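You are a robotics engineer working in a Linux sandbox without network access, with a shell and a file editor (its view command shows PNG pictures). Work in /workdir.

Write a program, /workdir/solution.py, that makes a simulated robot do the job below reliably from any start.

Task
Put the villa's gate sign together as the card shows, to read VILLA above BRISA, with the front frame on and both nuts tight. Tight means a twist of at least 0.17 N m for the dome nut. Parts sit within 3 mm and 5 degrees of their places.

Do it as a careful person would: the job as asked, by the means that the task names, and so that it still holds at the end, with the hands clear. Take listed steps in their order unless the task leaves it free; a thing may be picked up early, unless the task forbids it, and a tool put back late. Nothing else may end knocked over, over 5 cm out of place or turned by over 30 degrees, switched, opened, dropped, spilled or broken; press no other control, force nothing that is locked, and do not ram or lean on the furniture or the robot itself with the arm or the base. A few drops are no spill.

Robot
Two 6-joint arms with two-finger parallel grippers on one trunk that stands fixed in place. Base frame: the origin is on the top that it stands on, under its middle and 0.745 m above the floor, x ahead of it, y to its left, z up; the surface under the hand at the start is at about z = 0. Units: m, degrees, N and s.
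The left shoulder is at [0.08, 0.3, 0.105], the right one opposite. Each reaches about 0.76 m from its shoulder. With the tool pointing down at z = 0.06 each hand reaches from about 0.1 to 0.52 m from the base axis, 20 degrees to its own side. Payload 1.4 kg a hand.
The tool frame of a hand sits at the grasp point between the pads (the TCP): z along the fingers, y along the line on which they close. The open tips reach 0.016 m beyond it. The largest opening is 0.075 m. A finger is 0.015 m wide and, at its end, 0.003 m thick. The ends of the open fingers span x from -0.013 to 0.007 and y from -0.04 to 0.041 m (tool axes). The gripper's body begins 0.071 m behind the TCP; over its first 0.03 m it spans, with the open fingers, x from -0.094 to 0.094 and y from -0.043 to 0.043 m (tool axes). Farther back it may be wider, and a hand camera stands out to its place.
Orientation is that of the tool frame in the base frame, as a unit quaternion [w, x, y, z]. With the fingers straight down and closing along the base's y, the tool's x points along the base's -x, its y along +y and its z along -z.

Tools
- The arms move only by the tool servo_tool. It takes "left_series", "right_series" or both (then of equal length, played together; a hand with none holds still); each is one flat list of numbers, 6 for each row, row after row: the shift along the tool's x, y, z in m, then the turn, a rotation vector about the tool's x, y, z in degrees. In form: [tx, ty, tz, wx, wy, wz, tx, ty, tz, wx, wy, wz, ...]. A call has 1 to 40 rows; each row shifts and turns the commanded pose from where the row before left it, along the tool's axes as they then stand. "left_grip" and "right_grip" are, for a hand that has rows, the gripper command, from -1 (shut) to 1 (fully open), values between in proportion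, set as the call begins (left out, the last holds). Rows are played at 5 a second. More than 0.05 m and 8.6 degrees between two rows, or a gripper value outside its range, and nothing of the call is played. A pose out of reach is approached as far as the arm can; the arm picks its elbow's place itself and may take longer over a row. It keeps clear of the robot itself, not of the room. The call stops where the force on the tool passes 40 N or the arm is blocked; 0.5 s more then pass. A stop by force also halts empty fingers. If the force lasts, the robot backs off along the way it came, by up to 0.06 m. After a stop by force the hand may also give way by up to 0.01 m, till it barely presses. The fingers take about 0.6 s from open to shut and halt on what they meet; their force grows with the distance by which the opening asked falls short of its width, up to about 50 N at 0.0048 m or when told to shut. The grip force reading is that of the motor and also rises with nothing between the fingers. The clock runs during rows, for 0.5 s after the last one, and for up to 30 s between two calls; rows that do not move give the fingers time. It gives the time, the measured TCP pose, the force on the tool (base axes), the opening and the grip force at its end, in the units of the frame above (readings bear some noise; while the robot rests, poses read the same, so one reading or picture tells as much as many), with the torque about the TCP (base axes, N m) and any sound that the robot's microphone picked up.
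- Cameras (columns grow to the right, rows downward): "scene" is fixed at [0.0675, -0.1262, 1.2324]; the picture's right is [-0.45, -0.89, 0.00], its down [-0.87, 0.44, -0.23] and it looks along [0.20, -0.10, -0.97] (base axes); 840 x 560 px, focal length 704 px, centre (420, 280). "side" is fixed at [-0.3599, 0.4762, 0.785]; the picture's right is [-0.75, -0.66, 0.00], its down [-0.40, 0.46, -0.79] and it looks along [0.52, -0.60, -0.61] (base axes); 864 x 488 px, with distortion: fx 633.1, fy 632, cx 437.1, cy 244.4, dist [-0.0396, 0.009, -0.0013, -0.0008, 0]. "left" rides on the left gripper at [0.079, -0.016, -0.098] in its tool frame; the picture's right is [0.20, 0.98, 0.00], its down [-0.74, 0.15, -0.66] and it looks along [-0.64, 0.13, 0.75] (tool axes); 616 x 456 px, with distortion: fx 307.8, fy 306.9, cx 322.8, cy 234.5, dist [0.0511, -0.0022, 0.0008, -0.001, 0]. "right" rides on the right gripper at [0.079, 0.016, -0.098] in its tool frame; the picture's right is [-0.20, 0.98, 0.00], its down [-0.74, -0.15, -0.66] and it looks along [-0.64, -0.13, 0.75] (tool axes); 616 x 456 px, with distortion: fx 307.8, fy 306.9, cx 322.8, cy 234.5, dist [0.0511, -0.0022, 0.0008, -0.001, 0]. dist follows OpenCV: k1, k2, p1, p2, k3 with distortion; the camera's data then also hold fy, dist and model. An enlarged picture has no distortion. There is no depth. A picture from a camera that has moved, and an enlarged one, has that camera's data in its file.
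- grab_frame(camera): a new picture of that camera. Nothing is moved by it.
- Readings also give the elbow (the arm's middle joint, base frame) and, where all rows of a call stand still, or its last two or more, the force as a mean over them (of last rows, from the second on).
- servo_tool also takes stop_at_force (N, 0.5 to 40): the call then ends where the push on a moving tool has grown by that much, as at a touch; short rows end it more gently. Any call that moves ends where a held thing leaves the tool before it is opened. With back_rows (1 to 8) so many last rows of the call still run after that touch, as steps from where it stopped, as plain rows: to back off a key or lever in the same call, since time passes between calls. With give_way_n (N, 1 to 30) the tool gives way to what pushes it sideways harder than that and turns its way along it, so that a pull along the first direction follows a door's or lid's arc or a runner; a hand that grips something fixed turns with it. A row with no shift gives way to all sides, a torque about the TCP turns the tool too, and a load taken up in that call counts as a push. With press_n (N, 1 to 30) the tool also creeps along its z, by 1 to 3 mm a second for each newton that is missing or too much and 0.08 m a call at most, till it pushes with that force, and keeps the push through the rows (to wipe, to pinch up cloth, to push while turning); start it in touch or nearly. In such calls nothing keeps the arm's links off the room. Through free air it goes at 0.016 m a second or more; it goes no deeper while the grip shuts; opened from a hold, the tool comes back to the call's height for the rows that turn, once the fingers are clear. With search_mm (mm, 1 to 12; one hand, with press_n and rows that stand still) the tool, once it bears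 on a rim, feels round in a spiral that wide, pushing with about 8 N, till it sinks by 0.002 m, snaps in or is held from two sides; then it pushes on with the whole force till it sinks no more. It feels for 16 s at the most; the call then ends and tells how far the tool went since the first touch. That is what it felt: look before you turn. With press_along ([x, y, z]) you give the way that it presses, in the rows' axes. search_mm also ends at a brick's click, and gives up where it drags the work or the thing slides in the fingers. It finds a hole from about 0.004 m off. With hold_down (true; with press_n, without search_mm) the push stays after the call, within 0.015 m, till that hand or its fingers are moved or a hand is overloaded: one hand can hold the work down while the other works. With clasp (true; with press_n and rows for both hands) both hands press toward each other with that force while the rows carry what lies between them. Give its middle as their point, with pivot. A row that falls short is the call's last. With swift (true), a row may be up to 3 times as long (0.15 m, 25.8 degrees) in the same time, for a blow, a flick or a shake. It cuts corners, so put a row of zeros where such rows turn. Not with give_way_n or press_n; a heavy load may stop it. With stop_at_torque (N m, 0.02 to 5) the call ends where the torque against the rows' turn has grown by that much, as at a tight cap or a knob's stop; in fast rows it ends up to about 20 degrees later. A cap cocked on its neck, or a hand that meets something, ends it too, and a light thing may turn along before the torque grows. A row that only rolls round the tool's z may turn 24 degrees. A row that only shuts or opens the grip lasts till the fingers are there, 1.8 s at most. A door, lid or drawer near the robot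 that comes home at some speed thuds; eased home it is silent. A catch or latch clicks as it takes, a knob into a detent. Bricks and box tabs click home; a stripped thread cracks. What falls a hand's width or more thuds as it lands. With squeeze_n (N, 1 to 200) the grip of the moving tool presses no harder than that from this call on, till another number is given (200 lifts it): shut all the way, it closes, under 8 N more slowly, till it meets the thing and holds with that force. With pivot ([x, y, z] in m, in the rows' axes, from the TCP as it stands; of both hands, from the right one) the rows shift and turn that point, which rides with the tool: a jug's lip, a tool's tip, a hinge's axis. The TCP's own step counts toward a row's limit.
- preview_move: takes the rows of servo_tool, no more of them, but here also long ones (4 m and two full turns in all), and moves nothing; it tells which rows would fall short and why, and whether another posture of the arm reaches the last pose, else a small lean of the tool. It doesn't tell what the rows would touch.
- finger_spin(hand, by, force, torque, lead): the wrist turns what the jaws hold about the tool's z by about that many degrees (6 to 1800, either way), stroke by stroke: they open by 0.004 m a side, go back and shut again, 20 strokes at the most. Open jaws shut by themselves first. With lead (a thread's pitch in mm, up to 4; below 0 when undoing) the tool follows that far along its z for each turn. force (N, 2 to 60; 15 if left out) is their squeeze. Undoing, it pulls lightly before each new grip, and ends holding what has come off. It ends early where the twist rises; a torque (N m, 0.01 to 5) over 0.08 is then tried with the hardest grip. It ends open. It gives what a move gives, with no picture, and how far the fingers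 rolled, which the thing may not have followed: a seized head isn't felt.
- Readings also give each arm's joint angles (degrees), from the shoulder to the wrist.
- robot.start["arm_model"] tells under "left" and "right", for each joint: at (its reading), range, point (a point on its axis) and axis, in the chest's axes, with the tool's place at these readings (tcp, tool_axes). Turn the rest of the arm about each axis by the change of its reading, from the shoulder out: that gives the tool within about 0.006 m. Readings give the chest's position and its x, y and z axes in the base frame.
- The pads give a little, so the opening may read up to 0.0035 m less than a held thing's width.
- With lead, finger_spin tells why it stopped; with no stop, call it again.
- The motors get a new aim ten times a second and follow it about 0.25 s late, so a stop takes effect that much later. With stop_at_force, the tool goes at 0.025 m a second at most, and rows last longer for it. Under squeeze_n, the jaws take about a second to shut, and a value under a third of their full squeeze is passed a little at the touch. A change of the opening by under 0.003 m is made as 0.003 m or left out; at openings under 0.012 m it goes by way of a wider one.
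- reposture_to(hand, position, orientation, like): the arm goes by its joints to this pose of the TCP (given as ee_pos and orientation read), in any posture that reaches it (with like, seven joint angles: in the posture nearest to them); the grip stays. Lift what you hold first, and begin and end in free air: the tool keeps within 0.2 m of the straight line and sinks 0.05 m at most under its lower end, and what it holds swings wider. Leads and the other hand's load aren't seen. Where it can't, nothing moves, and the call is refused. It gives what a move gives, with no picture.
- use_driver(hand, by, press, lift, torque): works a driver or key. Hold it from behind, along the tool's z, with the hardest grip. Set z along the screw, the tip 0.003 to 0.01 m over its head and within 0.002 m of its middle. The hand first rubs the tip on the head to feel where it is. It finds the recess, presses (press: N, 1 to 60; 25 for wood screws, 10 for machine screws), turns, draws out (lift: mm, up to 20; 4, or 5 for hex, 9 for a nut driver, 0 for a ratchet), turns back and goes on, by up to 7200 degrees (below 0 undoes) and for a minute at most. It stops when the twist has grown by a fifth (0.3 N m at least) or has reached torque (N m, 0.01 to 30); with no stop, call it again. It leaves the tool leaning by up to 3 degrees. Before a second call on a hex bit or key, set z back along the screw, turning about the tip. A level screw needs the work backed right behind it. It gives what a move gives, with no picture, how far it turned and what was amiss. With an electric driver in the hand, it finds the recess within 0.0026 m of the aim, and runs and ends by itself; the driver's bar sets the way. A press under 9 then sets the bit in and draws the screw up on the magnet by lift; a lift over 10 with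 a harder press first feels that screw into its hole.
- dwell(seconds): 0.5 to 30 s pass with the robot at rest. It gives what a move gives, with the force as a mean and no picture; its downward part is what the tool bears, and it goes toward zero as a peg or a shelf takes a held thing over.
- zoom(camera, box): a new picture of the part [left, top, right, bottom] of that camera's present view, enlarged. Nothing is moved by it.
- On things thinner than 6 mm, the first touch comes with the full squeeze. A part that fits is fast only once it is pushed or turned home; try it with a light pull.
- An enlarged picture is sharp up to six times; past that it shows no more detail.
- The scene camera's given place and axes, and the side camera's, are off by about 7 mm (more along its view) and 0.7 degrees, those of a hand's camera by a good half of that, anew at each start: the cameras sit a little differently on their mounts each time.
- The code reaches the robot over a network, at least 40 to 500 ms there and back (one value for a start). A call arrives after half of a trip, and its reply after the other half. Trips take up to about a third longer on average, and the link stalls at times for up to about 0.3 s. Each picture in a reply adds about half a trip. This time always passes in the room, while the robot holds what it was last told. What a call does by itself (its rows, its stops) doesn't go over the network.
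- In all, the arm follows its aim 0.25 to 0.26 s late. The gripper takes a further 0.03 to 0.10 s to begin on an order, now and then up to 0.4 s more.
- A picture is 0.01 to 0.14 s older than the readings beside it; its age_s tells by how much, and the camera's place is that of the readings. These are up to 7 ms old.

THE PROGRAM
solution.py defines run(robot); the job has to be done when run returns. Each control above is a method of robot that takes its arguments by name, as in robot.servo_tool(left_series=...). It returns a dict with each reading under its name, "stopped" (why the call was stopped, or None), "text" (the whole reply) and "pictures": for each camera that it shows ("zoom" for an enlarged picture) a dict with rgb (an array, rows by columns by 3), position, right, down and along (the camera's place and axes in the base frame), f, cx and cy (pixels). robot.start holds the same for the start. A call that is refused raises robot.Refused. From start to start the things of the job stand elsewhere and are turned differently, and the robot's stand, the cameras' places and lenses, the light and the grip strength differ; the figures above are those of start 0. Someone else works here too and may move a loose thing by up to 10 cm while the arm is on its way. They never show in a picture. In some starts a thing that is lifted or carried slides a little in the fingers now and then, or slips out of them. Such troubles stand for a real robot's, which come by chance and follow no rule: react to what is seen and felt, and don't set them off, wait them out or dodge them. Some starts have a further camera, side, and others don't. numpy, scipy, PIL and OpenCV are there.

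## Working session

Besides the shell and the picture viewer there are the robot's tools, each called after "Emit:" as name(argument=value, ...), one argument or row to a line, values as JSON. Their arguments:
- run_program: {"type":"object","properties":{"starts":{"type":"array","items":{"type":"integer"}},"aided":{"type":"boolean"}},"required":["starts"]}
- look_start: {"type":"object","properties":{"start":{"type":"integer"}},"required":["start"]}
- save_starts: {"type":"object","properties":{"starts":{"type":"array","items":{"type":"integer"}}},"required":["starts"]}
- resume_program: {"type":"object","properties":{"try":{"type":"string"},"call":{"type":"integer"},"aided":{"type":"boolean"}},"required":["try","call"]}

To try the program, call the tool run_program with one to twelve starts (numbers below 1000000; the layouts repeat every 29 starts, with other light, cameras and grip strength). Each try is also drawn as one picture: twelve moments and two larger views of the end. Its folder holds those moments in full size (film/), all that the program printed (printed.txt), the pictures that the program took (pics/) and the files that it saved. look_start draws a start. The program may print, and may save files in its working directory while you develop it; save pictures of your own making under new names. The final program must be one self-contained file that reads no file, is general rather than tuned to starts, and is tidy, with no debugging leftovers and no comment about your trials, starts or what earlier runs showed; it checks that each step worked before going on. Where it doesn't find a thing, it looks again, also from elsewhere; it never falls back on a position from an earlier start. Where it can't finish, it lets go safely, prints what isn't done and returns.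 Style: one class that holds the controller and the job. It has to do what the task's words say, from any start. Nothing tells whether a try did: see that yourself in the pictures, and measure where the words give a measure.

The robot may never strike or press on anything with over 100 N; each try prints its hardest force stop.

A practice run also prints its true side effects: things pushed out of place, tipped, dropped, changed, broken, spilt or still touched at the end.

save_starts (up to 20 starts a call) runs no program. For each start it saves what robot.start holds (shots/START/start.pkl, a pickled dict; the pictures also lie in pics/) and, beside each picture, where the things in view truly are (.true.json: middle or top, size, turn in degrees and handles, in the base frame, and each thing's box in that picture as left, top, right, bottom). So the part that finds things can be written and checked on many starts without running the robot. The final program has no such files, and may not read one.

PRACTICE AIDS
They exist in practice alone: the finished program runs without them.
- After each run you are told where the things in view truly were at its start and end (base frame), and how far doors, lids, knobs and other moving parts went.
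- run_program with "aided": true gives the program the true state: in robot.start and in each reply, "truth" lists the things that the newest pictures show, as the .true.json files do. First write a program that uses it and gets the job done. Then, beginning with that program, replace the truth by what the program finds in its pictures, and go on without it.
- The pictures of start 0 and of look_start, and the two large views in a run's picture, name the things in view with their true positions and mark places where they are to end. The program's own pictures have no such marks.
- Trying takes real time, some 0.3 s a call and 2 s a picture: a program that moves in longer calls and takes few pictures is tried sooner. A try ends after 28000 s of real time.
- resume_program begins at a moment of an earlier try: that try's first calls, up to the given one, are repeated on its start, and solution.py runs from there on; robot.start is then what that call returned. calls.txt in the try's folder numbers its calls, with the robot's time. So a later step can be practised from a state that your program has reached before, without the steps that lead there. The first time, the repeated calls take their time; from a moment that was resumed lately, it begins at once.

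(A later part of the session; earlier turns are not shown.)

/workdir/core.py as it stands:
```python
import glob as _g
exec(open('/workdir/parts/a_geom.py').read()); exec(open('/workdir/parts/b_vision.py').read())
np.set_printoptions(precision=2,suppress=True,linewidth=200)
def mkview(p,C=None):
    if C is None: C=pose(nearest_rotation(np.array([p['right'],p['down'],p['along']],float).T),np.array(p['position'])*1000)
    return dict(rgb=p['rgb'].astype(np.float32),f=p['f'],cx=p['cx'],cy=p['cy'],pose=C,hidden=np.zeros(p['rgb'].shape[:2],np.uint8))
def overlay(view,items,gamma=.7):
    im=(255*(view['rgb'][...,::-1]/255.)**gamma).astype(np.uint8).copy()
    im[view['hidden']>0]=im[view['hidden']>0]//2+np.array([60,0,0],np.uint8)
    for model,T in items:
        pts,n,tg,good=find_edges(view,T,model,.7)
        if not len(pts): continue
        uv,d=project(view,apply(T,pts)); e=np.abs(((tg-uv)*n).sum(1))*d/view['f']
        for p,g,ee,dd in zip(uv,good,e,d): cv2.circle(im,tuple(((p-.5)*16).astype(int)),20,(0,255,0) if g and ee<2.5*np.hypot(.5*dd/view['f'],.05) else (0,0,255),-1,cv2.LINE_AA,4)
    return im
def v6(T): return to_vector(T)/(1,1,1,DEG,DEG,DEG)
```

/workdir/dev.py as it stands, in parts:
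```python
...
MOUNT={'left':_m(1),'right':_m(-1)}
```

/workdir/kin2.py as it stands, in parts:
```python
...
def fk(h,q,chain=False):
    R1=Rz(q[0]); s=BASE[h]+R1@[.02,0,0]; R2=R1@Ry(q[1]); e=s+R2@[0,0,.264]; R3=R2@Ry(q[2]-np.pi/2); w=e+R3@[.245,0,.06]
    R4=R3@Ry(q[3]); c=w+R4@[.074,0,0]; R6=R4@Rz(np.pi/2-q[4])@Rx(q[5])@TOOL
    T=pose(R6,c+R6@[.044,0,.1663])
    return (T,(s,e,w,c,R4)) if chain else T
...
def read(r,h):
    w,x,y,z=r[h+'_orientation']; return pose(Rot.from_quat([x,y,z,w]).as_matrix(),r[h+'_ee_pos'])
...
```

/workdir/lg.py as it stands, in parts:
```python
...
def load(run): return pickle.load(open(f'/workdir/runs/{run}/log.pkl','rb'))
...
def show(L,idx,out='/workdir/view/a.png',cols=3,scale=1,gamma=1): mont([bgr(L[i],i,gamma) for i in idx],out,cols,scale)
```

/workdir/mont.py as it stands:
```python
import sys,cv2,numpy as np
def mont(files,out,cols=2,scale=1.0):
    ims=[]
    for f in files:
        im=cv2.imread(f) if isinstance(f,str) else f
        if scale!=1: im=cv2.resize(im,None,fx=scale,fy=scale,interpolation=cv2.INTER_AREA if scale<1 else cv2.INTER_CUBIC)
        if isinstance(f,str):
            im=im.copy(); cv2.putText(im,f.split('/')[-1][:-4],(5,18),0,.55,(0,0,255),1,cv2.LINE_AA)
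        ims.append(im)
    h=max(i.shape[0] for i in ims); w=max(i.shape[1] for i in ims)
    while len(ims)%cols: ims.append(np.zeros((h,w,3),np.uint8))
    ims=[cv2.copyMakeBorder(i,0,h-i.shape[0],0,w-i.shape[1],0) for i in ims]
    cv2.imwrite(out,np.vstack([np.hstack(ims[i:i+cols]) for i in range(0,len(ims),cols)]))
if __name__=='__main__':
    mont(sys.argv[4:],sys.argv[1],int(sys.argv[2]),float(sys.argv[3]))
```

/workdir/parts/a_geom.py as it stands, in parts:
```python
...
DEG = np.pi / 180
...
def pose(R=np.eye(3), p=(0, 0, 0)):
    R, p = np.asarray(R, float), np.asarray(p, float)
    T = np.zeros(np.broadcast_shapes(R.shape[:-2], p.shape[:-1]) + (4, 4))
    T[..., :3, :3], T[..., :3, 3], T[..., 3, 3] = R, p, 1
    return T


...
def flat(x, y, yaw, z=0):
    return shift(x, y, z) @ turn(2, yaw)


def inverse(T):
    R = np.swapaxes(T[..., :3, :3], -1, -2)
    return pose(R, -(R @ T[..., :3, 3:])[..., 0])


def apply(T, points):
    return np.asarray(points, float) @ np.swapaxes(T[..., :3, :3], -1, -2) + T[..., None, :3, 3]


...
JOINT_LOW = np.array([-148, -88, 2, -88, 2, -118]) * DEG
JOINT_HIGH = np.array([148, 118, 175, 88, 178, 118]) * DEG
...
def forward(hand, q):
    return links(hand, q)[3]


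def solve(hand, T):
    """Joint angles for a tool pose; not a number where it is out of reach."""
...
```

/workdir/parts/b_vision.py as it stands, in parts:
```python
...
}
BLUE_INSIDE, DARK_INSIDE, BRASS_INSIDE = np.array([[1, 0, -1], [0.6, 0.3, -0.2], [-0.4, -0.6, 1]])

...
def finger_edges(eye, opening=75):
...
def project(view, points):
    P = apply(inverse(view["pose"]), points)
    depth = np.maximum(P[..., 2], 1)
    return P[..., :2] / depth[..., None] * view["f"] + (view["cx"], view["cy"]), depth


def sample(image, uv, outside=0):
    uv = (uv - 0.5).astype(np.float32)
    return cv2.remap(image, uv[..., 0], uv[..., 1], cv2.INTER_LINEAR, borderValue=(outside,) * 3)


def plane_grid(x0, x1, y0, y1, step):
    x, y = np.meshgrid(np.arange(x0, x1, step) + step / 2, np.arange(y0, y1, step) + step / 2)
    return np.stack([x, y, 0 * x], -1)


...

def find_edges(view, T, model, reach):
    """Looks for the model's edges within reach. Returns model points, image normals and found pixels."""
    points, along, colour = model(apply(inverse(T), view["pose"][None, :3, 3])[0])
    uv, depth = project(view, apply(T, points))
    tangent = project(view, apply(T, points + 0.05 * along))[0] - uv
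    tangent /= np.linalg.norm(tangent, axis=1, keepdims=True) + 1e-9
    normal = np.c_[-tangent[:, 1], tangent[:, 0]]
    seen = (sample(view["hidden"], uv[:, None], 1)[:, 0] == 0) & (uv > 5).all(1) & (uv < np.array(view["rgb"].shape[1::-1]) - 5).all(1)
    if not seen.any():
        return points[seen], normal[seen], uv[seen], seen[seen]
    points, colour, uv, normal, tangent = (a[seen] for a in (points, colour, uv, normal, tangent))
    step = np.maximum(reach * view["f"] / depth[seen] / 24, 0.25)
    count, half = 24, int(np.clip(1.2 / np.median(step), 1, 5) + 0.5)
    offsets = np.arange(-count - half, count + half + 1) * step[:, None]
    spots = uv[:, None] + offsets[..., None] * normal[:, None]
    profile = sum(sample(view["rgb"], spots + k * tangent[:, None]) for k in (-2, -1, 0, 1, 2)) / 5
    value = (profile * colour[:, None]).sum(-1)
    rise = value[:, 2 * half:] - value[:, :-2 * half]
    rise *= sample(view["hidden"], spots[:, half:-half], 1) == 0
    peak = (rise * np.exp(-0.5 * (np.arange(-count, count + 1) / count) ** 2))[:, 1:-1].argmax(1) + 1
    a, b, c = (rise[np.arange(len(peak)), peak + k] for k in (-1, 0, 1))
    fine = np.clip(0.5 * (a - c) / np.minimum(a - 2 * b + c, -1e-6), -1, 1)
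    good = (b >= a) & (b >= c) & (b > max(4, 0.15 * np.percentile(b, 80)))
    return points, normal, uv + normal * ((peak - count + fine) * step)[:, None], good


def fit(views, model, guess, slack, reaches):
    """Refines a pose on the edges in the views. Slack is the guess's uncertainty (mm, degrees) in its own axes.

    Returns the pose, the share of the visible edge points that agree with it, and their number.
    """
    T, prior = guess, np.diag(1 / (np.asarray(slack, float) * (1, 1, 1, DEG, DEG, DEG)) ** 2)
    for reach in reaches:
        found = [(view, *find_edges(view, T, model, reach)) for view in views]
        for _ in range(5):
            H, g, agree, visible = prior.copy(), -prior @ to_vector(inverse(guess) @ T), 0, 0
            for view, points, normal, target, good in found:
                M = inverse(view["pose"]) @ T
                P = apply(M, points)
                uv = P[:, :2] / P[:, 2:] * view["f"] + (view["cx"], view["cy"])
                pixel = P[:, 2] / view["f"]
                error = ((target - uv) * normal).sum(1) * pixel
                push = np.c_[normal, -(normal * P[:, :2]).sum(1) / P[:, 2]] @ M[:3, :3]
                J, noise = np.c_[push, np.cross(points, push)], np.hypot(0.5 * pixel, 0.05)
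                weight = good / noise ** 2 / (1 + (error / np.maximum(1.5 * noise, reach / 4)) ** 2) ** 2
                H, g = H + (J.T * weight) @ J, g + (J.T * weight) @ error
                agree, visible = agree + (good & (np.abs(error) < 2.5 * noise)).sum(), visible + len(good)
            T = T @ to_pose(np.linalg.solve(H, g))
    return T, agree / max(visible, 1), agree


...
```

```bash
cd /workdir && cat dev.py && cat kin2.py && cat solution.py && cat lg.py && cat tools_plot.py
```

```text
import numpy as np, pickle
from kin2 import *
np.set_printoptions(precision=2,suppress=True,linewidth=200)
class Dev:
    def __init__(s,robot):
        s.robot=robot; s.r=robot.start; s.cmd={h:read(s.r,h) for h in BASE}; s.log=[]; s.n=0
    def now(s,h): return read(s.r,h)
    def play(s,h,poses,**kw):
        rows=[]
        for T in poses:
            d=inv(s.cmd[h])@T; rows.append(np.r_[d[:3,3],rv(d[:3,:3])/D]); s.cmd[h]=T
        for i in range(0,len(rows),40):
            s.r=s.robot.servo_tool(**{h+'_series':[float(x) for x in np.ravel(rows[i:i+40])]},**kw); s.n+=1
            if s.r['stopped']: print('STOPPED',s.r['stopped']); break
        for k in s.r:
            if 'reach' in k or 'short' in k: print(k,s.r[k])
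        return s.r
    def goto(s,h,T,hold=1,**kw):
        a,b=ik(h,s.cmd[h]),ik(h,T); assert margin(b)>0,(b/D if b is not None else None)
        n=1
        while True:
            P=[fk(h,a+(b-a)*t) for t in np.linspace(0,1,n+1)]
            if all(np.linalg.norm(dif(x,y)[:3])<35 and np.linalg.norm(dif(x,y)[3:])<8 for x,y in zip(P,P[1:])): break
            n+=1
        return s.play(h,P[1:]+[T]*hold,**kw)
    def line(s,h,T,step=.01,hold=1,**kw):
        A=s.cmd[h]; d=dif(A,T); n=int(max(np.linalg.norm(d[:3])/1000/step,np.linalg.norm(d[3:])/6))+1
        return s.play(h,[pose(rot(d[3:]*D*t)@A[:3,:3],A[:3,3]+d[:3]*t/1000) for t in np.linspace(0,1,n+1)[1:]]+[T]*hold,**kw)
    def shift(s,h,d,**kw):
        A=s.cmd[h]; d=np.r_[d,np.zeros(6-len(d))]; return s.line(h,pose(rot(d[3:]*D)@A[:3,:3],A[:3,3]+d[:3]/1000),**kw)
    def pic(s,cam,box=None,tag=''):
        r=s.robot.zoom(camera=cam,box=[int(b) for b in box]) if box is not None else s.robot.grab_frame(camera=cam); s.n+=1
        p=list(r['pictures'].values())[0]
        s.log.append(dict(n=s.n,cam=cam,tag=tag,pic={k:v for k,v in p.items()},read={k:v for k,v in s.r.items() if k not in('pictures','text','truth')},cmd=dict(s.cmd),truth=r.get('truth')))
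        return p
    def look(s,cam,pt,size,tag=''):
        if cam in BASE:
            st=s.robot.start; c=st['pictures'][cam] if 'pictures' in st and cam in st['pictures'] else None
            C=s.now(cam)@MOUNT[cam]; f,cx,cy,W,H=307.8,322.8,234.5,616,456
        else:
            c=s.robot.start['pictures'][cam]; C=campose(c); f,cx,cy=c['f'],c['cx'],c['cy']; H,W=c['rgb'].shape[:2]
        p=(inv(C)@np.r_[pt,1])[:3]; u,v=cx+f*p[0]/p[2],cy+f*p[1]/p[2]; w=min(W,f*size/p[2]); hh=w*H/W
        u=np.clip(u,w/2,W-w/2); v=np.clip(v,hh/2,H-hh/2)
        return s.pic(cam,[u-w/2,v-hh/2,u+w/2,v+hh/2],tag)
    def show(s,h,tag=''):
        print(tag,'err',dif(s.cmd[h],s.now(h)),'q',joints(s.r,h)/D,'F',s.r[h+'_force'],'w',s.r[h+'_grip_width'],s.r[h+'_finger_force'])
    def save(s): pickle.dump(s.log,open('log.pkl','wb'))
def _m(sg):
    u,_,v=np.linalg.svd(np.array([[.203*sg,.979,0],[-.7384,.153*sg,-.6566],[-.6429,.1333*sg,.7542]]).T); return pose(u@v,[.079,-.016*sg,-.0975])
MOUNT={'left':_m(1),'right':_m(-1)}
import numpy as np
from scipy.spatial.transform import Rotation as Rot
def pose(R=None,p=(0,0,0)):
    T=np.eye(4); T[:3,:3]=np.eye(3) if R is None else R; T[:3,3]=p; return T
def inv(T):
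    return pose(T[:3,:3].T,-T[:3,:3].T@T[:3,3])
def rot(v): return Rot.from_rotvec(v).as_matrix()
def rv(R): return Rot.from_matrix(R).as_rotvec()
def Rx(a): c,s=np.cos(a),np.sin(a); return np.array([[1,0,0],[0,c,-s],[0,s,c]])
def Ry(a): c,s=np.cos(a),np.sin(a); return np.array([[c,0,s],[0,1,0],[-s,0,c]])
def Rz(a): c,s=np.cos(a),np.sin(a); return np.array([[c,-s,0],[s,c,0],[0,0,1]])
D=np.pi/180
BASE={'left':np.array([.06,.3,.105]),'right':np.array([.06,-.3,.105])}
LO=np.array([-148,-88,2,-88,2,-118])*D; HI=np.array([148,118,175,88,178,118])*D
TOOL=np.array([[0,0,1.],[0,1,0],[-1,0,0]])
def fk(h,q,chain=False):
    R1=Rz(q[0]); s=BASE[h]+R1@[.02,0,0]; R2=R1@Ry(q[1]); e=s+R2@[0,0,.264]; R3=R2@Ry(q[2]-np.pi/2); w=e+R3@[.245,0,.06]
    R4=R3@Ry(q[3]); c=w+R4@[.074,0,0]; R6=R4@Rz(np.pi/2-q[4])@Rx(q[5])@TOOL
    T=pose(R6,c+R6@[.044,0,.1663])
    return (T,(s,e,w,c,R4)) if chain else T
def ik(h,T):
    R=T[:3,:3]; c=T[:3,3]-R@[.044,0,.1663]-BASE[h]; q0=np.arctan2(c[1],c[0]); L=Rz(-q0)@R@TOOL.T
    z=L[:,0]; phi=np.arctan2(-z[2],z[0]); 
    if phi<-np.pi/2: phi+=2*np.pi
    b=np.arcsin(np.clip(z[1],-1,1)); M=Rz(-b)@Ry(-phi)@L; q5=np.arctan2(M[2,1],M[1,1])
    u=np.hypot(c[0],c[1])-.02-.074*np.cos(phi); v=c[2]+.074*np.sin(phi); d=np.hypot(u,v); l1,l2=.264,np.hypot(.245,.06)
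    if d>=l1+l2 or d<.03: return None
    q1=np.arctan2(u,v)-np.arccos((l1*l1+d*d-l2*l2)/(2*l1*d)); q2=np.pi-np.arccos((l1*l1+l2*l2-d*d)/(2*l1*l2))+np.arctan2(.06,.245)
    return np.array([q0,q1,q2,phi-q1-q2+np.pi/2,np.pi/2-b,q5])
def margin(q): return -9 if q is None else min((q-LO).min(),(HI-q).min())/D
def joints(r,h):
    q=np.array(r[h+'_joint angles'])[[0,1,3,4,5,6]]*D
    if h=='left': q=q*[-1,1,1,1,-1,-1]+[0,0,0,0,np.pi,0]
    return q
def read(r,h):
    w,x,y,z=r[h+'_orientation']; return pose(Rot.from_quat([x,y,z,w]).as_matrix(),r[h+'_ee_pos'])
DOWN=np.diag([-1.,1,-1])
def down(p,yaw=0,lean=0): return pose(Rz(yaw*D)@DOWN@Ry(-lean*D),p)
def campose(c): 
    u,_,v=np.linalg.svd(np.array([c['right'],c['down'],c['along']],float).T); return pose(u@v,c['position'])
def v6(T): return np.r_[T[:3,3]*1000,rv(T[:3,:3])/D]
def dif(A,B):
    "B relative to A in base axes, mm/deg"
    return np.r_[(B[:3,3]-A[:3,3])*1000,rv(B[:3,:3]@A[:3,:3].T)/D]
import sys; sys.path.insert(0,'/workdir')
from dev import *
def run(robot):
    s=Dev(robot)
    T={x['name']:x for x in robot.start['truth']}
    sign=np.array([.334,.15,.01]); fr=np.array(T['front frame']['centre'])
    s.goto('left',down([.25,.55,.13],50))
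    s.goto('right',down([.3,-.45,.14],-30))
    for cam in ('scene','side'):
        s.look(cam,sign,.3,'sign'); s.look(cam,fr,.3,'frame')
        for y in (.09,-.09):
            s.look(cam,sign+[0,y,0],.14,'signend');  s.look(cam,fr+[0,y,0],.14,'frameend')
    for x in robot.start['truth']:
        if x['name']=='letter tile': s.look('scene',x['centre'],.1,'tile')
        if x['name']=='dome nut': s.look('side',x['centre'],.05,'nut'); nut=np.array(x['centre'])
    h='left'
    for p,yaw,lean in (([.3,.15,.14],0,0),([.25,.15,.06],0,30),([.334,.3,.06],-90,20)):
        s.goto(h,down(p,yaw,lean)); s.pic(h,[0,0,616,456],'sign')
        for y in (.1,-.1): s.look(h,sign+[0,y,0],.06,'stud'); s.look(h,sign+[0,y*.77,0],.05,'wall')
    s.goto(h,down([.33,.3,.12],0,10))
    s.goto(h,down(nut+[-.06,0,.03],0,30)); s.look(h,nut,.05,'nut')
    s.goto(h,down([.33,.3,.12],0,10))
    s.goto(h,down([.25,.13,.06],-50,50))
    C=s.now(h)@MOUNT[h]; p=C[:3,3]+C[:3,2]*.27; p[2]=C[2,3]+.0; print(C,p)
    az=np.degrees(np.arctan2(C[1,2],C[0,2])); print(az)
    s.goto('right',down([.33,-.25,.12],0))
    for yaw in (az+90,az+180,az):
        try: s.goto('right',down(p,yaw),right_grip=1)
        except AssertionError as e: print(e); continue
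        s.look(h,p+[0,0,.06],.35,'hand');s.look(h,p+[0,0,.0],.11,'finger')
        s.play('right',[s.cmd['right']]*6,right_grip=-1); s.show('right'); s.look(h,p+[0,0,.0],.07,'finger'); s.pic('right',[230,130,430,280],'own')
    for g in (-.6,-.2,.2,.6,1):
        s.play('right',[s.cmd['right']]*6,right_grip=g); s.show('right'); s.pic('right',[230,130,450,292],'own')
    s.save()
import pickle,cv2,numpy as np
from mont import mont
def load(run): return pickle.load(open(f'/workdir/runs/{run}/log.pkl','rb'))
def bgr(e,i=None,gamma=1):
    im=np.ascontiguousarray(e['pic']['rgb'][...,::-1]).copy()
    if gamma!=1: im=(255*(im/255.)**gamma).astype(np.uint8)
    if i is not None: cv2.putText(im,f"{i} {e['cam']} {e['tag']}",(5,18),0,.55,(0,0,255),1,cv2.LINE_AA)
    return im
def show(L,idx,out='/workdir/view/a.png',cols=3,scale=1,gamma=1): mont([bgr(L[i],i,gamma) for i in idx],out,cols,scale)
import json,glob,numpy as np,cv2
def things(s):
    out={}
    for f in glob.glob(f'shots/{s}/pics/*.true.json'):
        for x in json.load(open(f))['things']:
            out[(x['name'],tuple(x['centre']))]=x
    return list(out.values())
if __name__=='__main__':
    ims=[]
    for s in range(30):
        im=np.full((260,420,3),255,np.uint8)
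        P=lambda x,y:(int(210-y*280),int(230-x*280))
        if s<29:
          for x in things(s):
            c=x['centre'];a=np.radians(x['yaw']);u=np.array([np.cos(a),np.sin(a)]);v=np.array([-u[1],u[0]])
            pts=[P(*(np.array(c[:2])+u*i*x['size'][0]/2+v*j*x['size'][1]/2)) for i,j in((1,1),(1,-1),(-1,-1),(-1,1))]
            col={'letter tile':(255,0,0),'dome nut':(0,160,220),'sign back':(0,0,0),'front frame':(0,128,0)}.get(x['name'],(150,150,200))
            cv2.polylines(im,[np.array(pts)],True,col,1,cv2.LINE_AA)
          for y in(.3,-.3):
            cv2.circle(im,P(.06,y),8,(0,0,255)); cv2.circle(im,P(.06,y),int(.5*280),(200,200,255))
          cv2.putText(im,str(s),(5,20),0,.6,(0,0,0))
        cv2.rectangle(im,(0,0),(419,259),(0,0,0))
        ims.append(im)
    cv2.imwrite('view/layouts.png',np.vstack([np.hstack(ims[i:i+5]) for i in range(0,30,5)]))
    names={}
    for s in range(29):
        for x in things(s): names.setdefault(x['name'],[]).append(x)
    for n,l in names.items(): print(n,len(l),{tuple(x['size']) for x in l}, [k for k in l[0]])
    for s in range(29):
        T=things(s); sb=[x for x in T if x['name']=='sign back']
        print(s, [(x['centre'],x['yaw']) for x in sb], [(x['centre'],x['size']) for x in T if x['name']=='sign card'])
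        print('    ',[(round(np.hypot(x['centre'][0]-.06,x['centre'][1]-.3),2),round(np.hypot(x['centre'][0]-.06,x['centre'][1]+.3),2)) for x in T if x['name'] in('letter tile',)].__repr__().replace('np.float64',''))
```

View /workdir/start0/pics/000_scene.png

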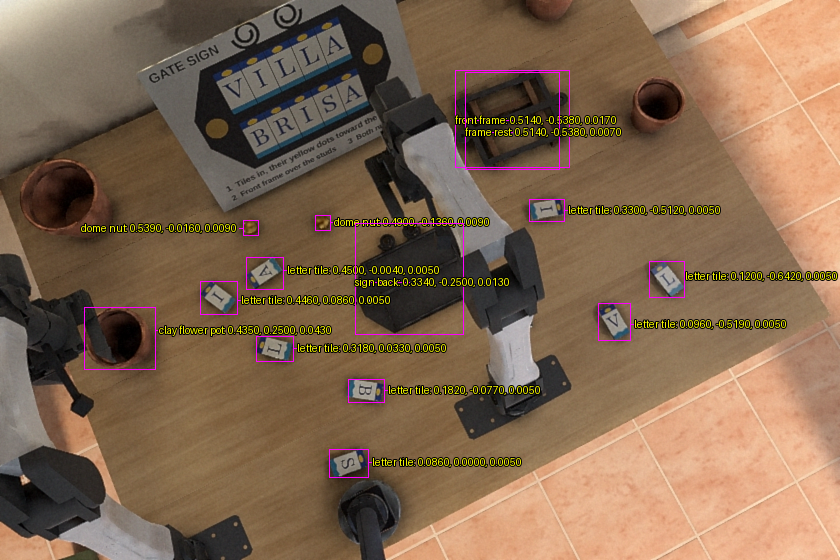

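```bash
cd /workdir && python3 t1.py; ls view runs runs/005_start16 shots/3 shots/3/pics
```

```text
0.81 0.82 73 [ 287.87 -198.03    0.48   -0.04    1.72   57.12] 57.0 ('V', np.float64(0.6681359668536591), np.float64(0.9398080631951351)) 0.08 0.02
0.74 0.92 59 [376.31 477.42 -11.98  -1.81   0.72 -62.22] -63.0 ('I', np.float64(0.7464555941089029), np.float64(0.9609077834104012)) 0.07 0.01
0.83 0.74 63 [ 349.81 -277.37    0.99   -0.2    -0.22   -5.3 ] -6.0 ('L', np.float64(0.2478688035344263), np.float64(0.9423119379453677)) 0.07 0.01
0.69 0.03 2 [ 293.51  625.68    2.13    0.01   -0.   -134.02] 170.0 ('A', np.float64(0.07707817595447702), np.float64(0.1271573272442722)) 0.07 0.01
0.85 0.9 79 [210.14  28.11  -4.42   0.58   0.12   7.45] 7.0 ('A', np.float64(0.5897426494376846), np.float64(0.910000044179131)) 0.07 0.01
0.71 0.85 68 [ 42.45 410.44 -13.67  -1.01  -0.05  36.09] 36.0 ('B', np.float64(0.16620603130413059), np.float64(0.9489788005814818)) 0.07 0.02
0.81 0.87 81 [328.6  -80.28  -3.99  -0.91   0.72 156.41] 156.0 ('R', np.float64(0.2280089194639181), np.float64(0.9168838290768991)) 0.07 0.01
0.83 0.87 77 [ 166.43  -98.52    0.15   -0.93    0.58 -153.06] -154.0 ('I', np.float64(0.7457888857256227), np.float64(0.9628675471901786)) 0.07 0.01
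0.84 0.9 88 [ 494.44  180.75  -11.2     0.5    -2.07 -178.62] -179.0 ('S', np.float64(0.33644851639951645), np.float64(0.8966707782911203)) 0.06 0.01
0.66 0.15 8 [ 101.22  576.05    3.08    0.     -0.01 -129.93] 148.0 ('L', np.float64(0.008068163767279049), np.float64(-0.0012155518446325976)) 0.07 0.01
0.7 0.93 91 [ 333.02 -502.28   -8.17    0.36    3.05    0.86] ('I', np.float64(0.7143203313282687), np.float64(0.9213983807849694))
0.72 0.89 87 [ 332.81 -503.34   -8.19    0.3     3.07    0.62] ('I', np.float64(0.7130763204179078), np.float64(0.9215470872986453))
0.64 0.93 91 [ 332.42 -512.14  -10.4     0.27    2.8     0.49] ('I', np.float64(0.7461085725340412), np.float64(0.9433603990008366))
0.59 0.96 94 [ 335.38 -506.84   -8.99    0.72    3.38    0.89] ('I', np.float64(0.7397881072974928), np.float64(0.9359847625008824))
0.75 0.84 82 [ 327.08 -500.92   -8.08    0.18    3.36    0.85] ('I', np.float64(0.7186006823745212), np.float64(0.9246157544903965))
0.76 0.89 87 [ 322.2  -502.64   -9.49    0.21    3.6     0.88] ('I', np.float64(0.736145341001976), np.float64(0.9357170402040302))
0.9101796407185628 152 [315.3  141.35   8.49  -2.09  -1.17   1.95]
0.7526881720430108 140 [308.98 140.53   9.29  -3.59  -0.89   1.36]
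0.6881720430107527 128 [328.75 157.66   8.92  -0.93  -1.55   2.09]
0.0 [403. 411.   0.   0.   0.   0.]
0.7049571871757507 [397. 303.   0.   0.   0.   0.]
0.05454545454545454 3 [397.37 302.35  -2.43   0.38  -0.12   0.  ]
0.03614457831325301 3 [ 2.92  5.36  3.78  0.    0.02 -0.03]
runs:
003_start0
004_start0
005_start16

runs/005_start16:
calls.txt
film
film.png
log.pkl
pics
printed.txt
solution.py

shots/3:
pics
start.pkl

shots/3/pics:
000_left.json
000_left.png
000_left.true.json
000_right.json
000_right.png
000_right.true.json
000_scene.json
000_scene.png
000_scene.true.json
000_side.json
000_side.png
000_side.true.json

view:
a.png
b.png
layouts.png
m0.png
m12.png
m18.png
m24.png
m6.png
```

```bash
cd /workdir && cat > t2.py <<'E'
from core import *; from lg import *
L=load('005_start16')
for i,e in enumerate(L): print(i,e['cam'],e['tag'],round(e['pic']['f']),end=' | ')
show(L,[39,47,48,49,51,52],cols=3,gamma=.7)
import kin2
rng=np.random.default_rng(0)
q=rng.uniform(JOINT_LOW,JOINT_HIGH,(5,6)); q[:,1]=abs(q[:,1])*.5; q[:,2]=q[:,2]*.5+30*DEG; q[:,3]=abs(q[:,3])
for x in q:
    T=forward('left',x); T2=kin2.fk('left',x); T2[:3,3]*=1000; print(abs(T-T2).max(), abs(solve('left',T)-x).max())
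E
python3 t2.py; cat m_fing2.py
```

```text
0 scene sign 3385 | 1 scene frame 3436 | 2 scene signend 7356 | 3 scene frameend 7356 | 4 scene signend 7217 | 5 scene frameend 7356 | 6 side sign 4445 | 7 side frame 5202 | 8 side signend 9112 | 9 side frameend 9719 | 10 side signend 9719 | 11 side frameend 9719 | 12 scene tile 10065 | 13 scene tile 10245 | 14 scene tile 10245 | 15 scene tile 10245 | 16 scene tile 10065 | 17 scene tile 9807 | 18 scene tile 10065 | 19 scene tile 10065 | 20 scene tile 10338 | 21 scene tile 10065 | 22 side nut 9719 | 23 side nut 9719 | 24 left sign 315 | 25 left stud 2697 | 26 left wall 3184 | 27 left stud 2428 | 28 left wall 2922 | 29 left sign 315 | 30 left stud 2378 | 31 left wall 2857 | 32 left stud 2137 | 33 left wall 2600 | 34 left sign 315 | 35 left stud 1999 | 36 left wall 2638 | 37 left stud 3734 | 38 left wall 4247 | 39 left nut 2371 | 40 left hand 483 | 41 left finger 1506 | 42 left finger 2371 | 43 right own 936 | 44 left hand 483 | 45 left finger 1506 | 46 left finger 2371 | 47 right own 936 | 48 right own 867 | 49 right own 867 | 50 right own 867 | 51 right own 867 | 52 right own 867 | 5.684341886080802e-14 3.885780586188048e-16
5.684341886080802e-14 4.440892098500626e-16
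2.842170943040401e-14 2.220446049250313e-16
4.440892098500626e-14 7.771561172376096e-16
5.684341886080802e-14 2.220446049250313e-16
from m_sign import *
from dev import MOUNT
import pickle
def finger(p,cp,v):
    out=[]
    for sg in (1,-1):
        V={k:np.array([p[k+'x'],sg*(v['w']/2+p[k+'y']),p[k+'z']]) for k in 'ABCEFGT'}
        dcam=cp[1]*sg-v['w']/2
        E=[('E','F',10),('F','G',8)]+([('C','B',12),('B','A',6)] if dcam<-8 else [])
        for a,b,n in E:
            A,B=(V[a],V[b]) if sg<0 else (V[b],V[a]); out.append((*seg(A,B,n,.12),RED,0))
        A,B=V['T']+[0,-sg*.3,0],V['T']+[0,sg*.3,0]; A,B=(A,B) if sg<0 else (B,A); out.append((*seg(A,B,3),RED,0))
    return out
gp=dict(Ax=8.9,Ay=0,Az=12.3,Bx=-2.4,By=0,Bz=12.7,Cx=-28.4,Cy=0.57,Cz=-15,Ex=8.2,Ey=2.8,Ez=13.4,Fx=8.2,Fy=7.6,Fz=-13.2,Gx=8.9,Gy=16.4,Gz=-35,Tx=8.6,Ty=1.7,Tz=13.2)
if __name__=='__main__':
    M=mm(MOUNT['right']); W={48:15,49:29.9,50:45.1,51:60,52:75}
    def tri(obs):
        res=lambda x: np.concatenate([proj(L[i]['pic'],app(inv(M),np.array([x[0],sg*(W[i]/2+x[1])+.2,x[2]])))-uv for i,sg,uv in obs]+[(x-[0,0,-20])*.01])
        return least_squares(res,[0,0,10]).x
    V=[dict(pic=L[i]['pic'],T=inv(M)@pose(p=[0,.2,0]),g=0,w=W[i]) for i in W]
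    V[0]['T0']=V[0]['T'].copy(); V[0]['sig']=np.array([1e-5,1,1e-5,.3,.01,.3])
    gp=bundle(finger,gp,['Cx','Cy','Fy','Gy','Ey'],V,[12,6,4])
    gp=bundle(finger,gp,[k for k in gp if k not in('Gz','Cz','Ez','Ay','Ax','Bx','Ty')],V,[5,4,3,2,2]); print(v6(M@V[0]['T'])/[1000,1000,1000,1,1,1])
    pickle.dump(gp,open('gp.pkl','wb'))
    mont([draw(v,.6) for v in V],'view/a.png',3)
```

View /workdir/view/a.png

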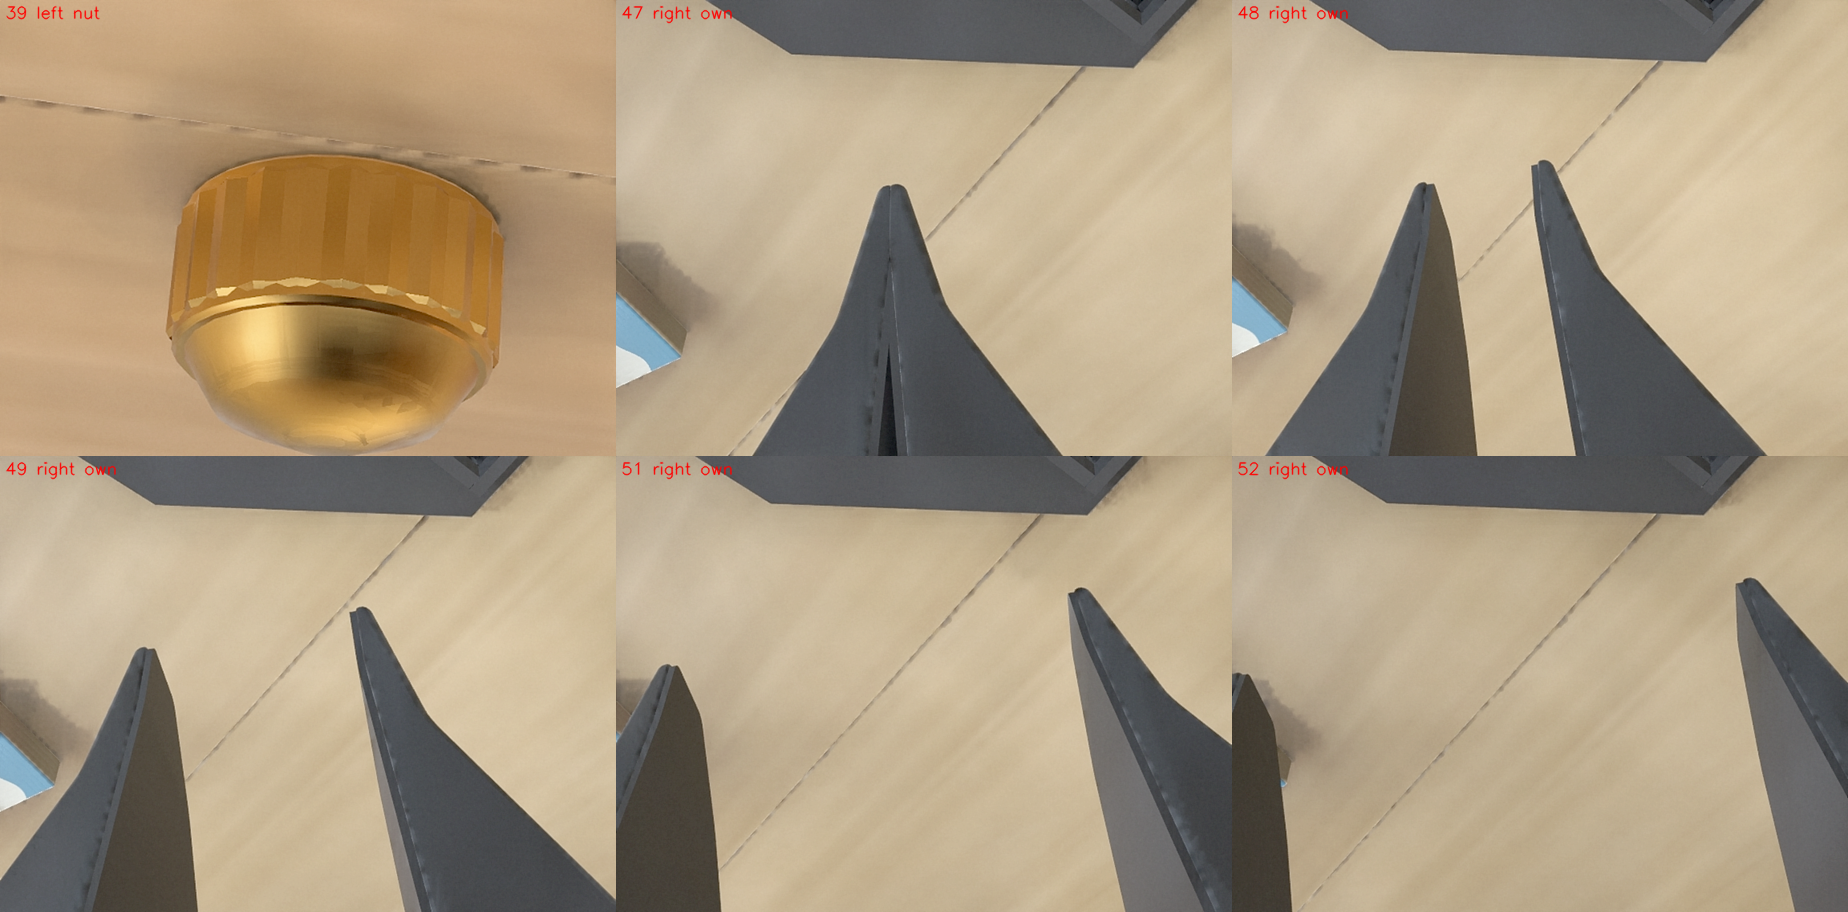

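```bash
cd /workdir && cat > t3.py <<'E'
from core import *; import pickle
from tools_plot import things
from mont import mont
ims=[]
for s in range(29):
    d=pickle.load(open(f'shots/{s}/start.pkl','rb')); out=[]
    for cam in ('scene','left','right'):
        v=mkview(d['pictures'][cam]); g=plane_grid(100,480,-600,600,10); uv,dep=project(v,g); c=sample(v['rgb'],uv).reshape(-1,3); c=c[(c.sum(1)>0)&(dep.ravel()>5)]
        c=c[(c[:,0]>c[:,2]*1.15)]; m=np.median(c,0); out.append(f"{m[1]:4.0f} {m[0]/m[1]:.2f} {m[2]/m[1]:.2f}")
    print(s,' | '.join(out))
    v=mkview(d['pictures']['scene'])
    import json
    for x in json.load(open(f'shots/{s}/pics/000_scene.true.json'))['things']:
        if x['name']=='dome nut':
            b=x['box']; u,w=int((b[0]+b[2])/2),int((b[1]+b[3])/2); im=cv2.getRectSubPix(d['pictures']['scene']['rgb'],(36,36),(u,w)); ims.append(cv2.resize(im[...,::-1],None,fx=3,fy=3,interpolation=cv2.INTER_CUBIC))
mont(ims,'view/a.png',14)
E
python3 t3.py
```

```text
0   97 1.29 0.68 |  129 1.30 0.68 |  145 1.27 0.70
1  105 1.29 0.66 |  164 1.25 0.66 |  130 1.24 0.69
2  110 1.19 0.75 |  173 1.25 0.70 |  153 1.26 0.72
3  124 1.28 0.78 |  168 1.24 0.81 |  148 1.18 0.80
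4  105 1.20 0.75 |  135 1.18 0.74 |  144 1.18 0.79
5  125 1.29 0.68 |  135 1.20 0.69 |  122 1.29 0.71
6  120 1.34 0.70 |  168 1.29 0.76 |  169 1.23 0.76
7  103 1.32 0.71 |  162 1.26 0.71 |  141 1.24 0.74
8  118 1.20 0.80 |  139 1.24 0.74 |  124 1.27 0.78
9  109 1.27 0.72 |  155 1.26 0.72 |  150 1.21 0.76
10  137 1.37 0.67 |  144 1.35 0.65 |  128 1.34 0.71
11   99 1.29 0.69 |  174 1.25 0.70 |  100 1.45 0.71
12  125 1.33 0.67 |  153 1.29 0.70 |  171 1.29 0.70
13  109 1.27 0.73 |  154 1.20 0.75 |  148 1.18 0.75
14  121 1.23 0.69 |  152 1.24 0.70 |  126 1.22 0.70
15  104 1.12 0.76 |  150 1.14 0.76 |  142 1.15 0.82
16  121 1.24 0.72 |  153 1.31 0.67 |  106 1.20 0.76
17  113 1.20 0.72 |  155 1.24 0.68 |  105 1.34 0.67
18  105 1.34 0.70 |  173 1.26 0.72 |  147 1.21 0.78
19  100 1.29 0.70 |  145 1.28 0.65 |  114 1.29 0.70Traceback (most recent call last):
  File "/workdir/t3.py", line 15, in <module>
    b=x['box']; u,w=int((b[0]+b[2])/2),int((b[1]+b[3])/2); im=cv2.getRectSubPix(d['pictures']['scene']['rgb'],(36,36),(u,w)); ims.append(cv2.resize(im[...,::-1],None,fx=3,fy=3,interpolation=cv2.INTER_CUBIC))
      ~^^^^^^^
KeyError: 'box'
```

View /workdir/view/a.png

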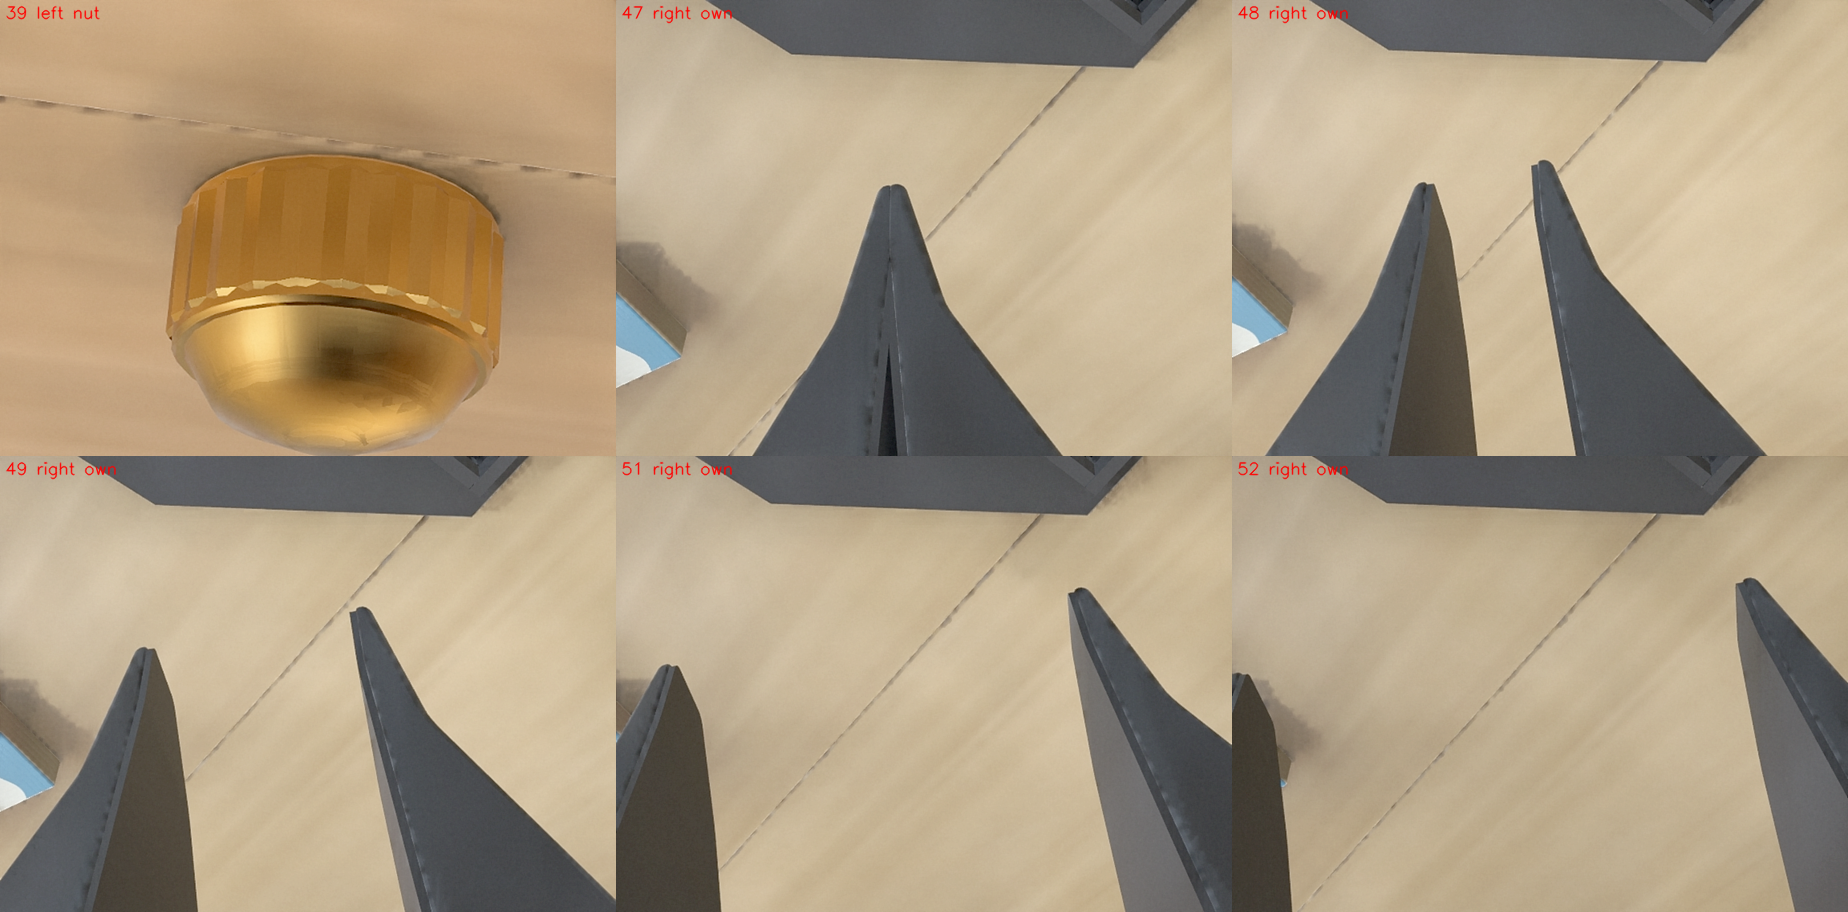

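```bash
cd /workdir && python3 - <<'E'
s=open('parts/b_vision.py').read()
s=s.replace("[-0.4, -0.6, 1]])","[0, -0.75, 1]])")
old=s[s.index("def find_edges"):s.index("def fit(")]
new='''def outline(view, T, model):
    """The model's visible edge points with their colour cues, pixels, outward normals and pixels per mm."""
    points, along, colour = model(apply(inverse(T), view["pose"][None, :3, 3])[0])
    uv, depth = project(view, apply(T, points))
    tangent = project(view, apply(T, points + 0.05 * along))[0] - uv
    normal = tangent[:, ::-1] * (-1, 1) / (np.linalg.norm(tangent, axis=1, keepdims=True) + 1e-9)
    seen = ((sample(view["hidden"], uv[:, None], 1)[:, 0] == 0) & (uv > 5).all(1)
            & (uv < np.array(view["rgb"].shape[1::-1]) - 5).all(1))
    return points[seen], colour[seen], uv[seen], normal[seen], view["f"] / depth[seen]


def sweep(view, model, guess, radius, width):
    """Slides the model's outline across the picture. Returns the pose with the best contrast and that contrast."""
    points, colour, uv, normal, scale = outline(view, guess, model)
    if len(points) < 8:
        return guess, 0
    count = int(np.ceil(1.5 * radius / width))
    offsets = plane_grid(-count - 0.5, count, -count - 0.5, count, 1).reshape(-1, 3) * radius / count
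    image = cv2.GaussianBlur(view["rgb"], (0, 0), float(np.clip(0.5 * width * scale.mean(), 0.5, 8)))
    spots = uv[:, None] + offsets[:, :2] * scale[:, None, None]
    across = (normal * width * scale[:, None])[:, None]
    rise = ((sample(image, spots + across, np.nan) - sample(image, spots - across, np.nan)) * colour[:, None]).sum(-1)
    score = (np.nan_to_num(np.tanh(rise / 35)) * (sample(view["hidden"], spots, 1) == 0)).mean(0)
    return pose(p=view["pose"][:3, :3] @ offsets[score.argmax()]) @ guess, score.max()


def find_edges(view, T, model, reach):
    """Looks for the model's edges within reach. Returns model points, image normals, found pixels, and which count."""
    points, colour, uv, normal, scale = outline(view, T, model)
    if not len(points):
        return points, normal, uv, np.zeros(0, bool)
    step = np.maximum(reach * scale / 24, 0.25)
    count, half = 24, int(np.clip(1.2 / np.median(step), 1, 5) + 0.5)
    offsets = np.arange(-count - half, count + half + 1) * step[:, None]
    spots = uv[:, None] + offsets[..., None] * normal[:, None]
    profile = sum(sample(view["rgb"], spots + k * normal[:, None, ::-1] * (1, -1)) for k in (-2, -1, 0, 1, 2)) / 5
    value = (profile * colour[:, None]).sum(-1)
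    rise = value[:, 2 * half:] - value[:, :-2 * half]
    rise *= sample(view["hidden"], spots[:, half:-half], 1) == 0
    peak = (rise * np.exp(-0.5 * (np.arange(-count, count + 1) / count) ** 2))[:, 1:-1].argmax(1) + 1
    a, b, c = (rise[np.arange(len(peak)), peak + k] for k in (-1, 0, 1))
    fine = np.clip(0.5 * (a - c) / np.minimum(a - 2 * b + c, -1e-6), -1, 1)
    good = (b >= a) & (b >= c) & (b > max(4, 0.15 * np.percentile(b, 80)))
    return points, normal, uv + normal * ((peak - count + fine) * step)[:, None], good


'''
s=s.replace(old,new); open('parts/b_vision.py','w').write(s)
E
cat > t2.py <<'E'
from core import *; from lg import *; import pickle
from dev import MOUNT
MM={h:pose(M[:3,:3],M[:3,3]*1000) for h,M in MOUNT.items()}
L=load('005_start16'); ims=[]
for i,w in ((49,29.9),(50,45.1),(51,60),(52,75)):
    v=mkview(L[i]['pic'],MM['right']); m=lambda eye:finger_edges(eye,w); T,sc=sweep(v,m,np.eye(4),10,1); T0=T
    T,q,n=fit([v],m,T,(5,5,5,.5,.5,.5),(4,2,1,.5)); print(round(sc,2),v6(T0)[:3],round(q,2),n,v6(T)); ims.append(overlay(v,[(m,T)]))
g=[x for x in L[0]['truth'] if x['name']=='dome nut'][-1]['centre']
v=mkview(L[39]['pic']); T,sc=sweep(v,nut_edges,flat(g[0]*1000,g[1]*1000,0),15,1); print(sc,v6(T),g)
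T,q,n=fit([v],nut_edges,T,(20,20,20,3,3,.01),(3,2,1,.6)); print(q,n,v6(T)); ims.append(overlay(v,[(nut_edges,T)]))
mont(ims,'view/a.png',3)
E
python3 t2.py
```

```text
0.18 [-1.38 -5.73 -2.19] 0.1 9 [-0.21 -5.1  -2.75 -0.32 -0.17  0.25]
0.16 [ 2.34 -6.32  0.88] 0.07 6 [ 2.04 -7.54  2.   -0.14  0.03  0.  ]
0.14 [ 1.71 -5.77  0.44] 0.08 6 [-2.62 -4.48 -2.46  0.    0.03 -0.03]
0.12 [-1.16 -4.32 -1.75] 0.08 5 [-0.86 -3.93 -1.8   0.17 -0.09 -0.02]
0.6023234326671401 [401.04 303.39   6.58   0.     0.     0.  ] [0.399, 0.301, 0.009]
0.5138888888888888 37 [386.15 301.55  12.47  -2.63   5.58   0.  ]
```

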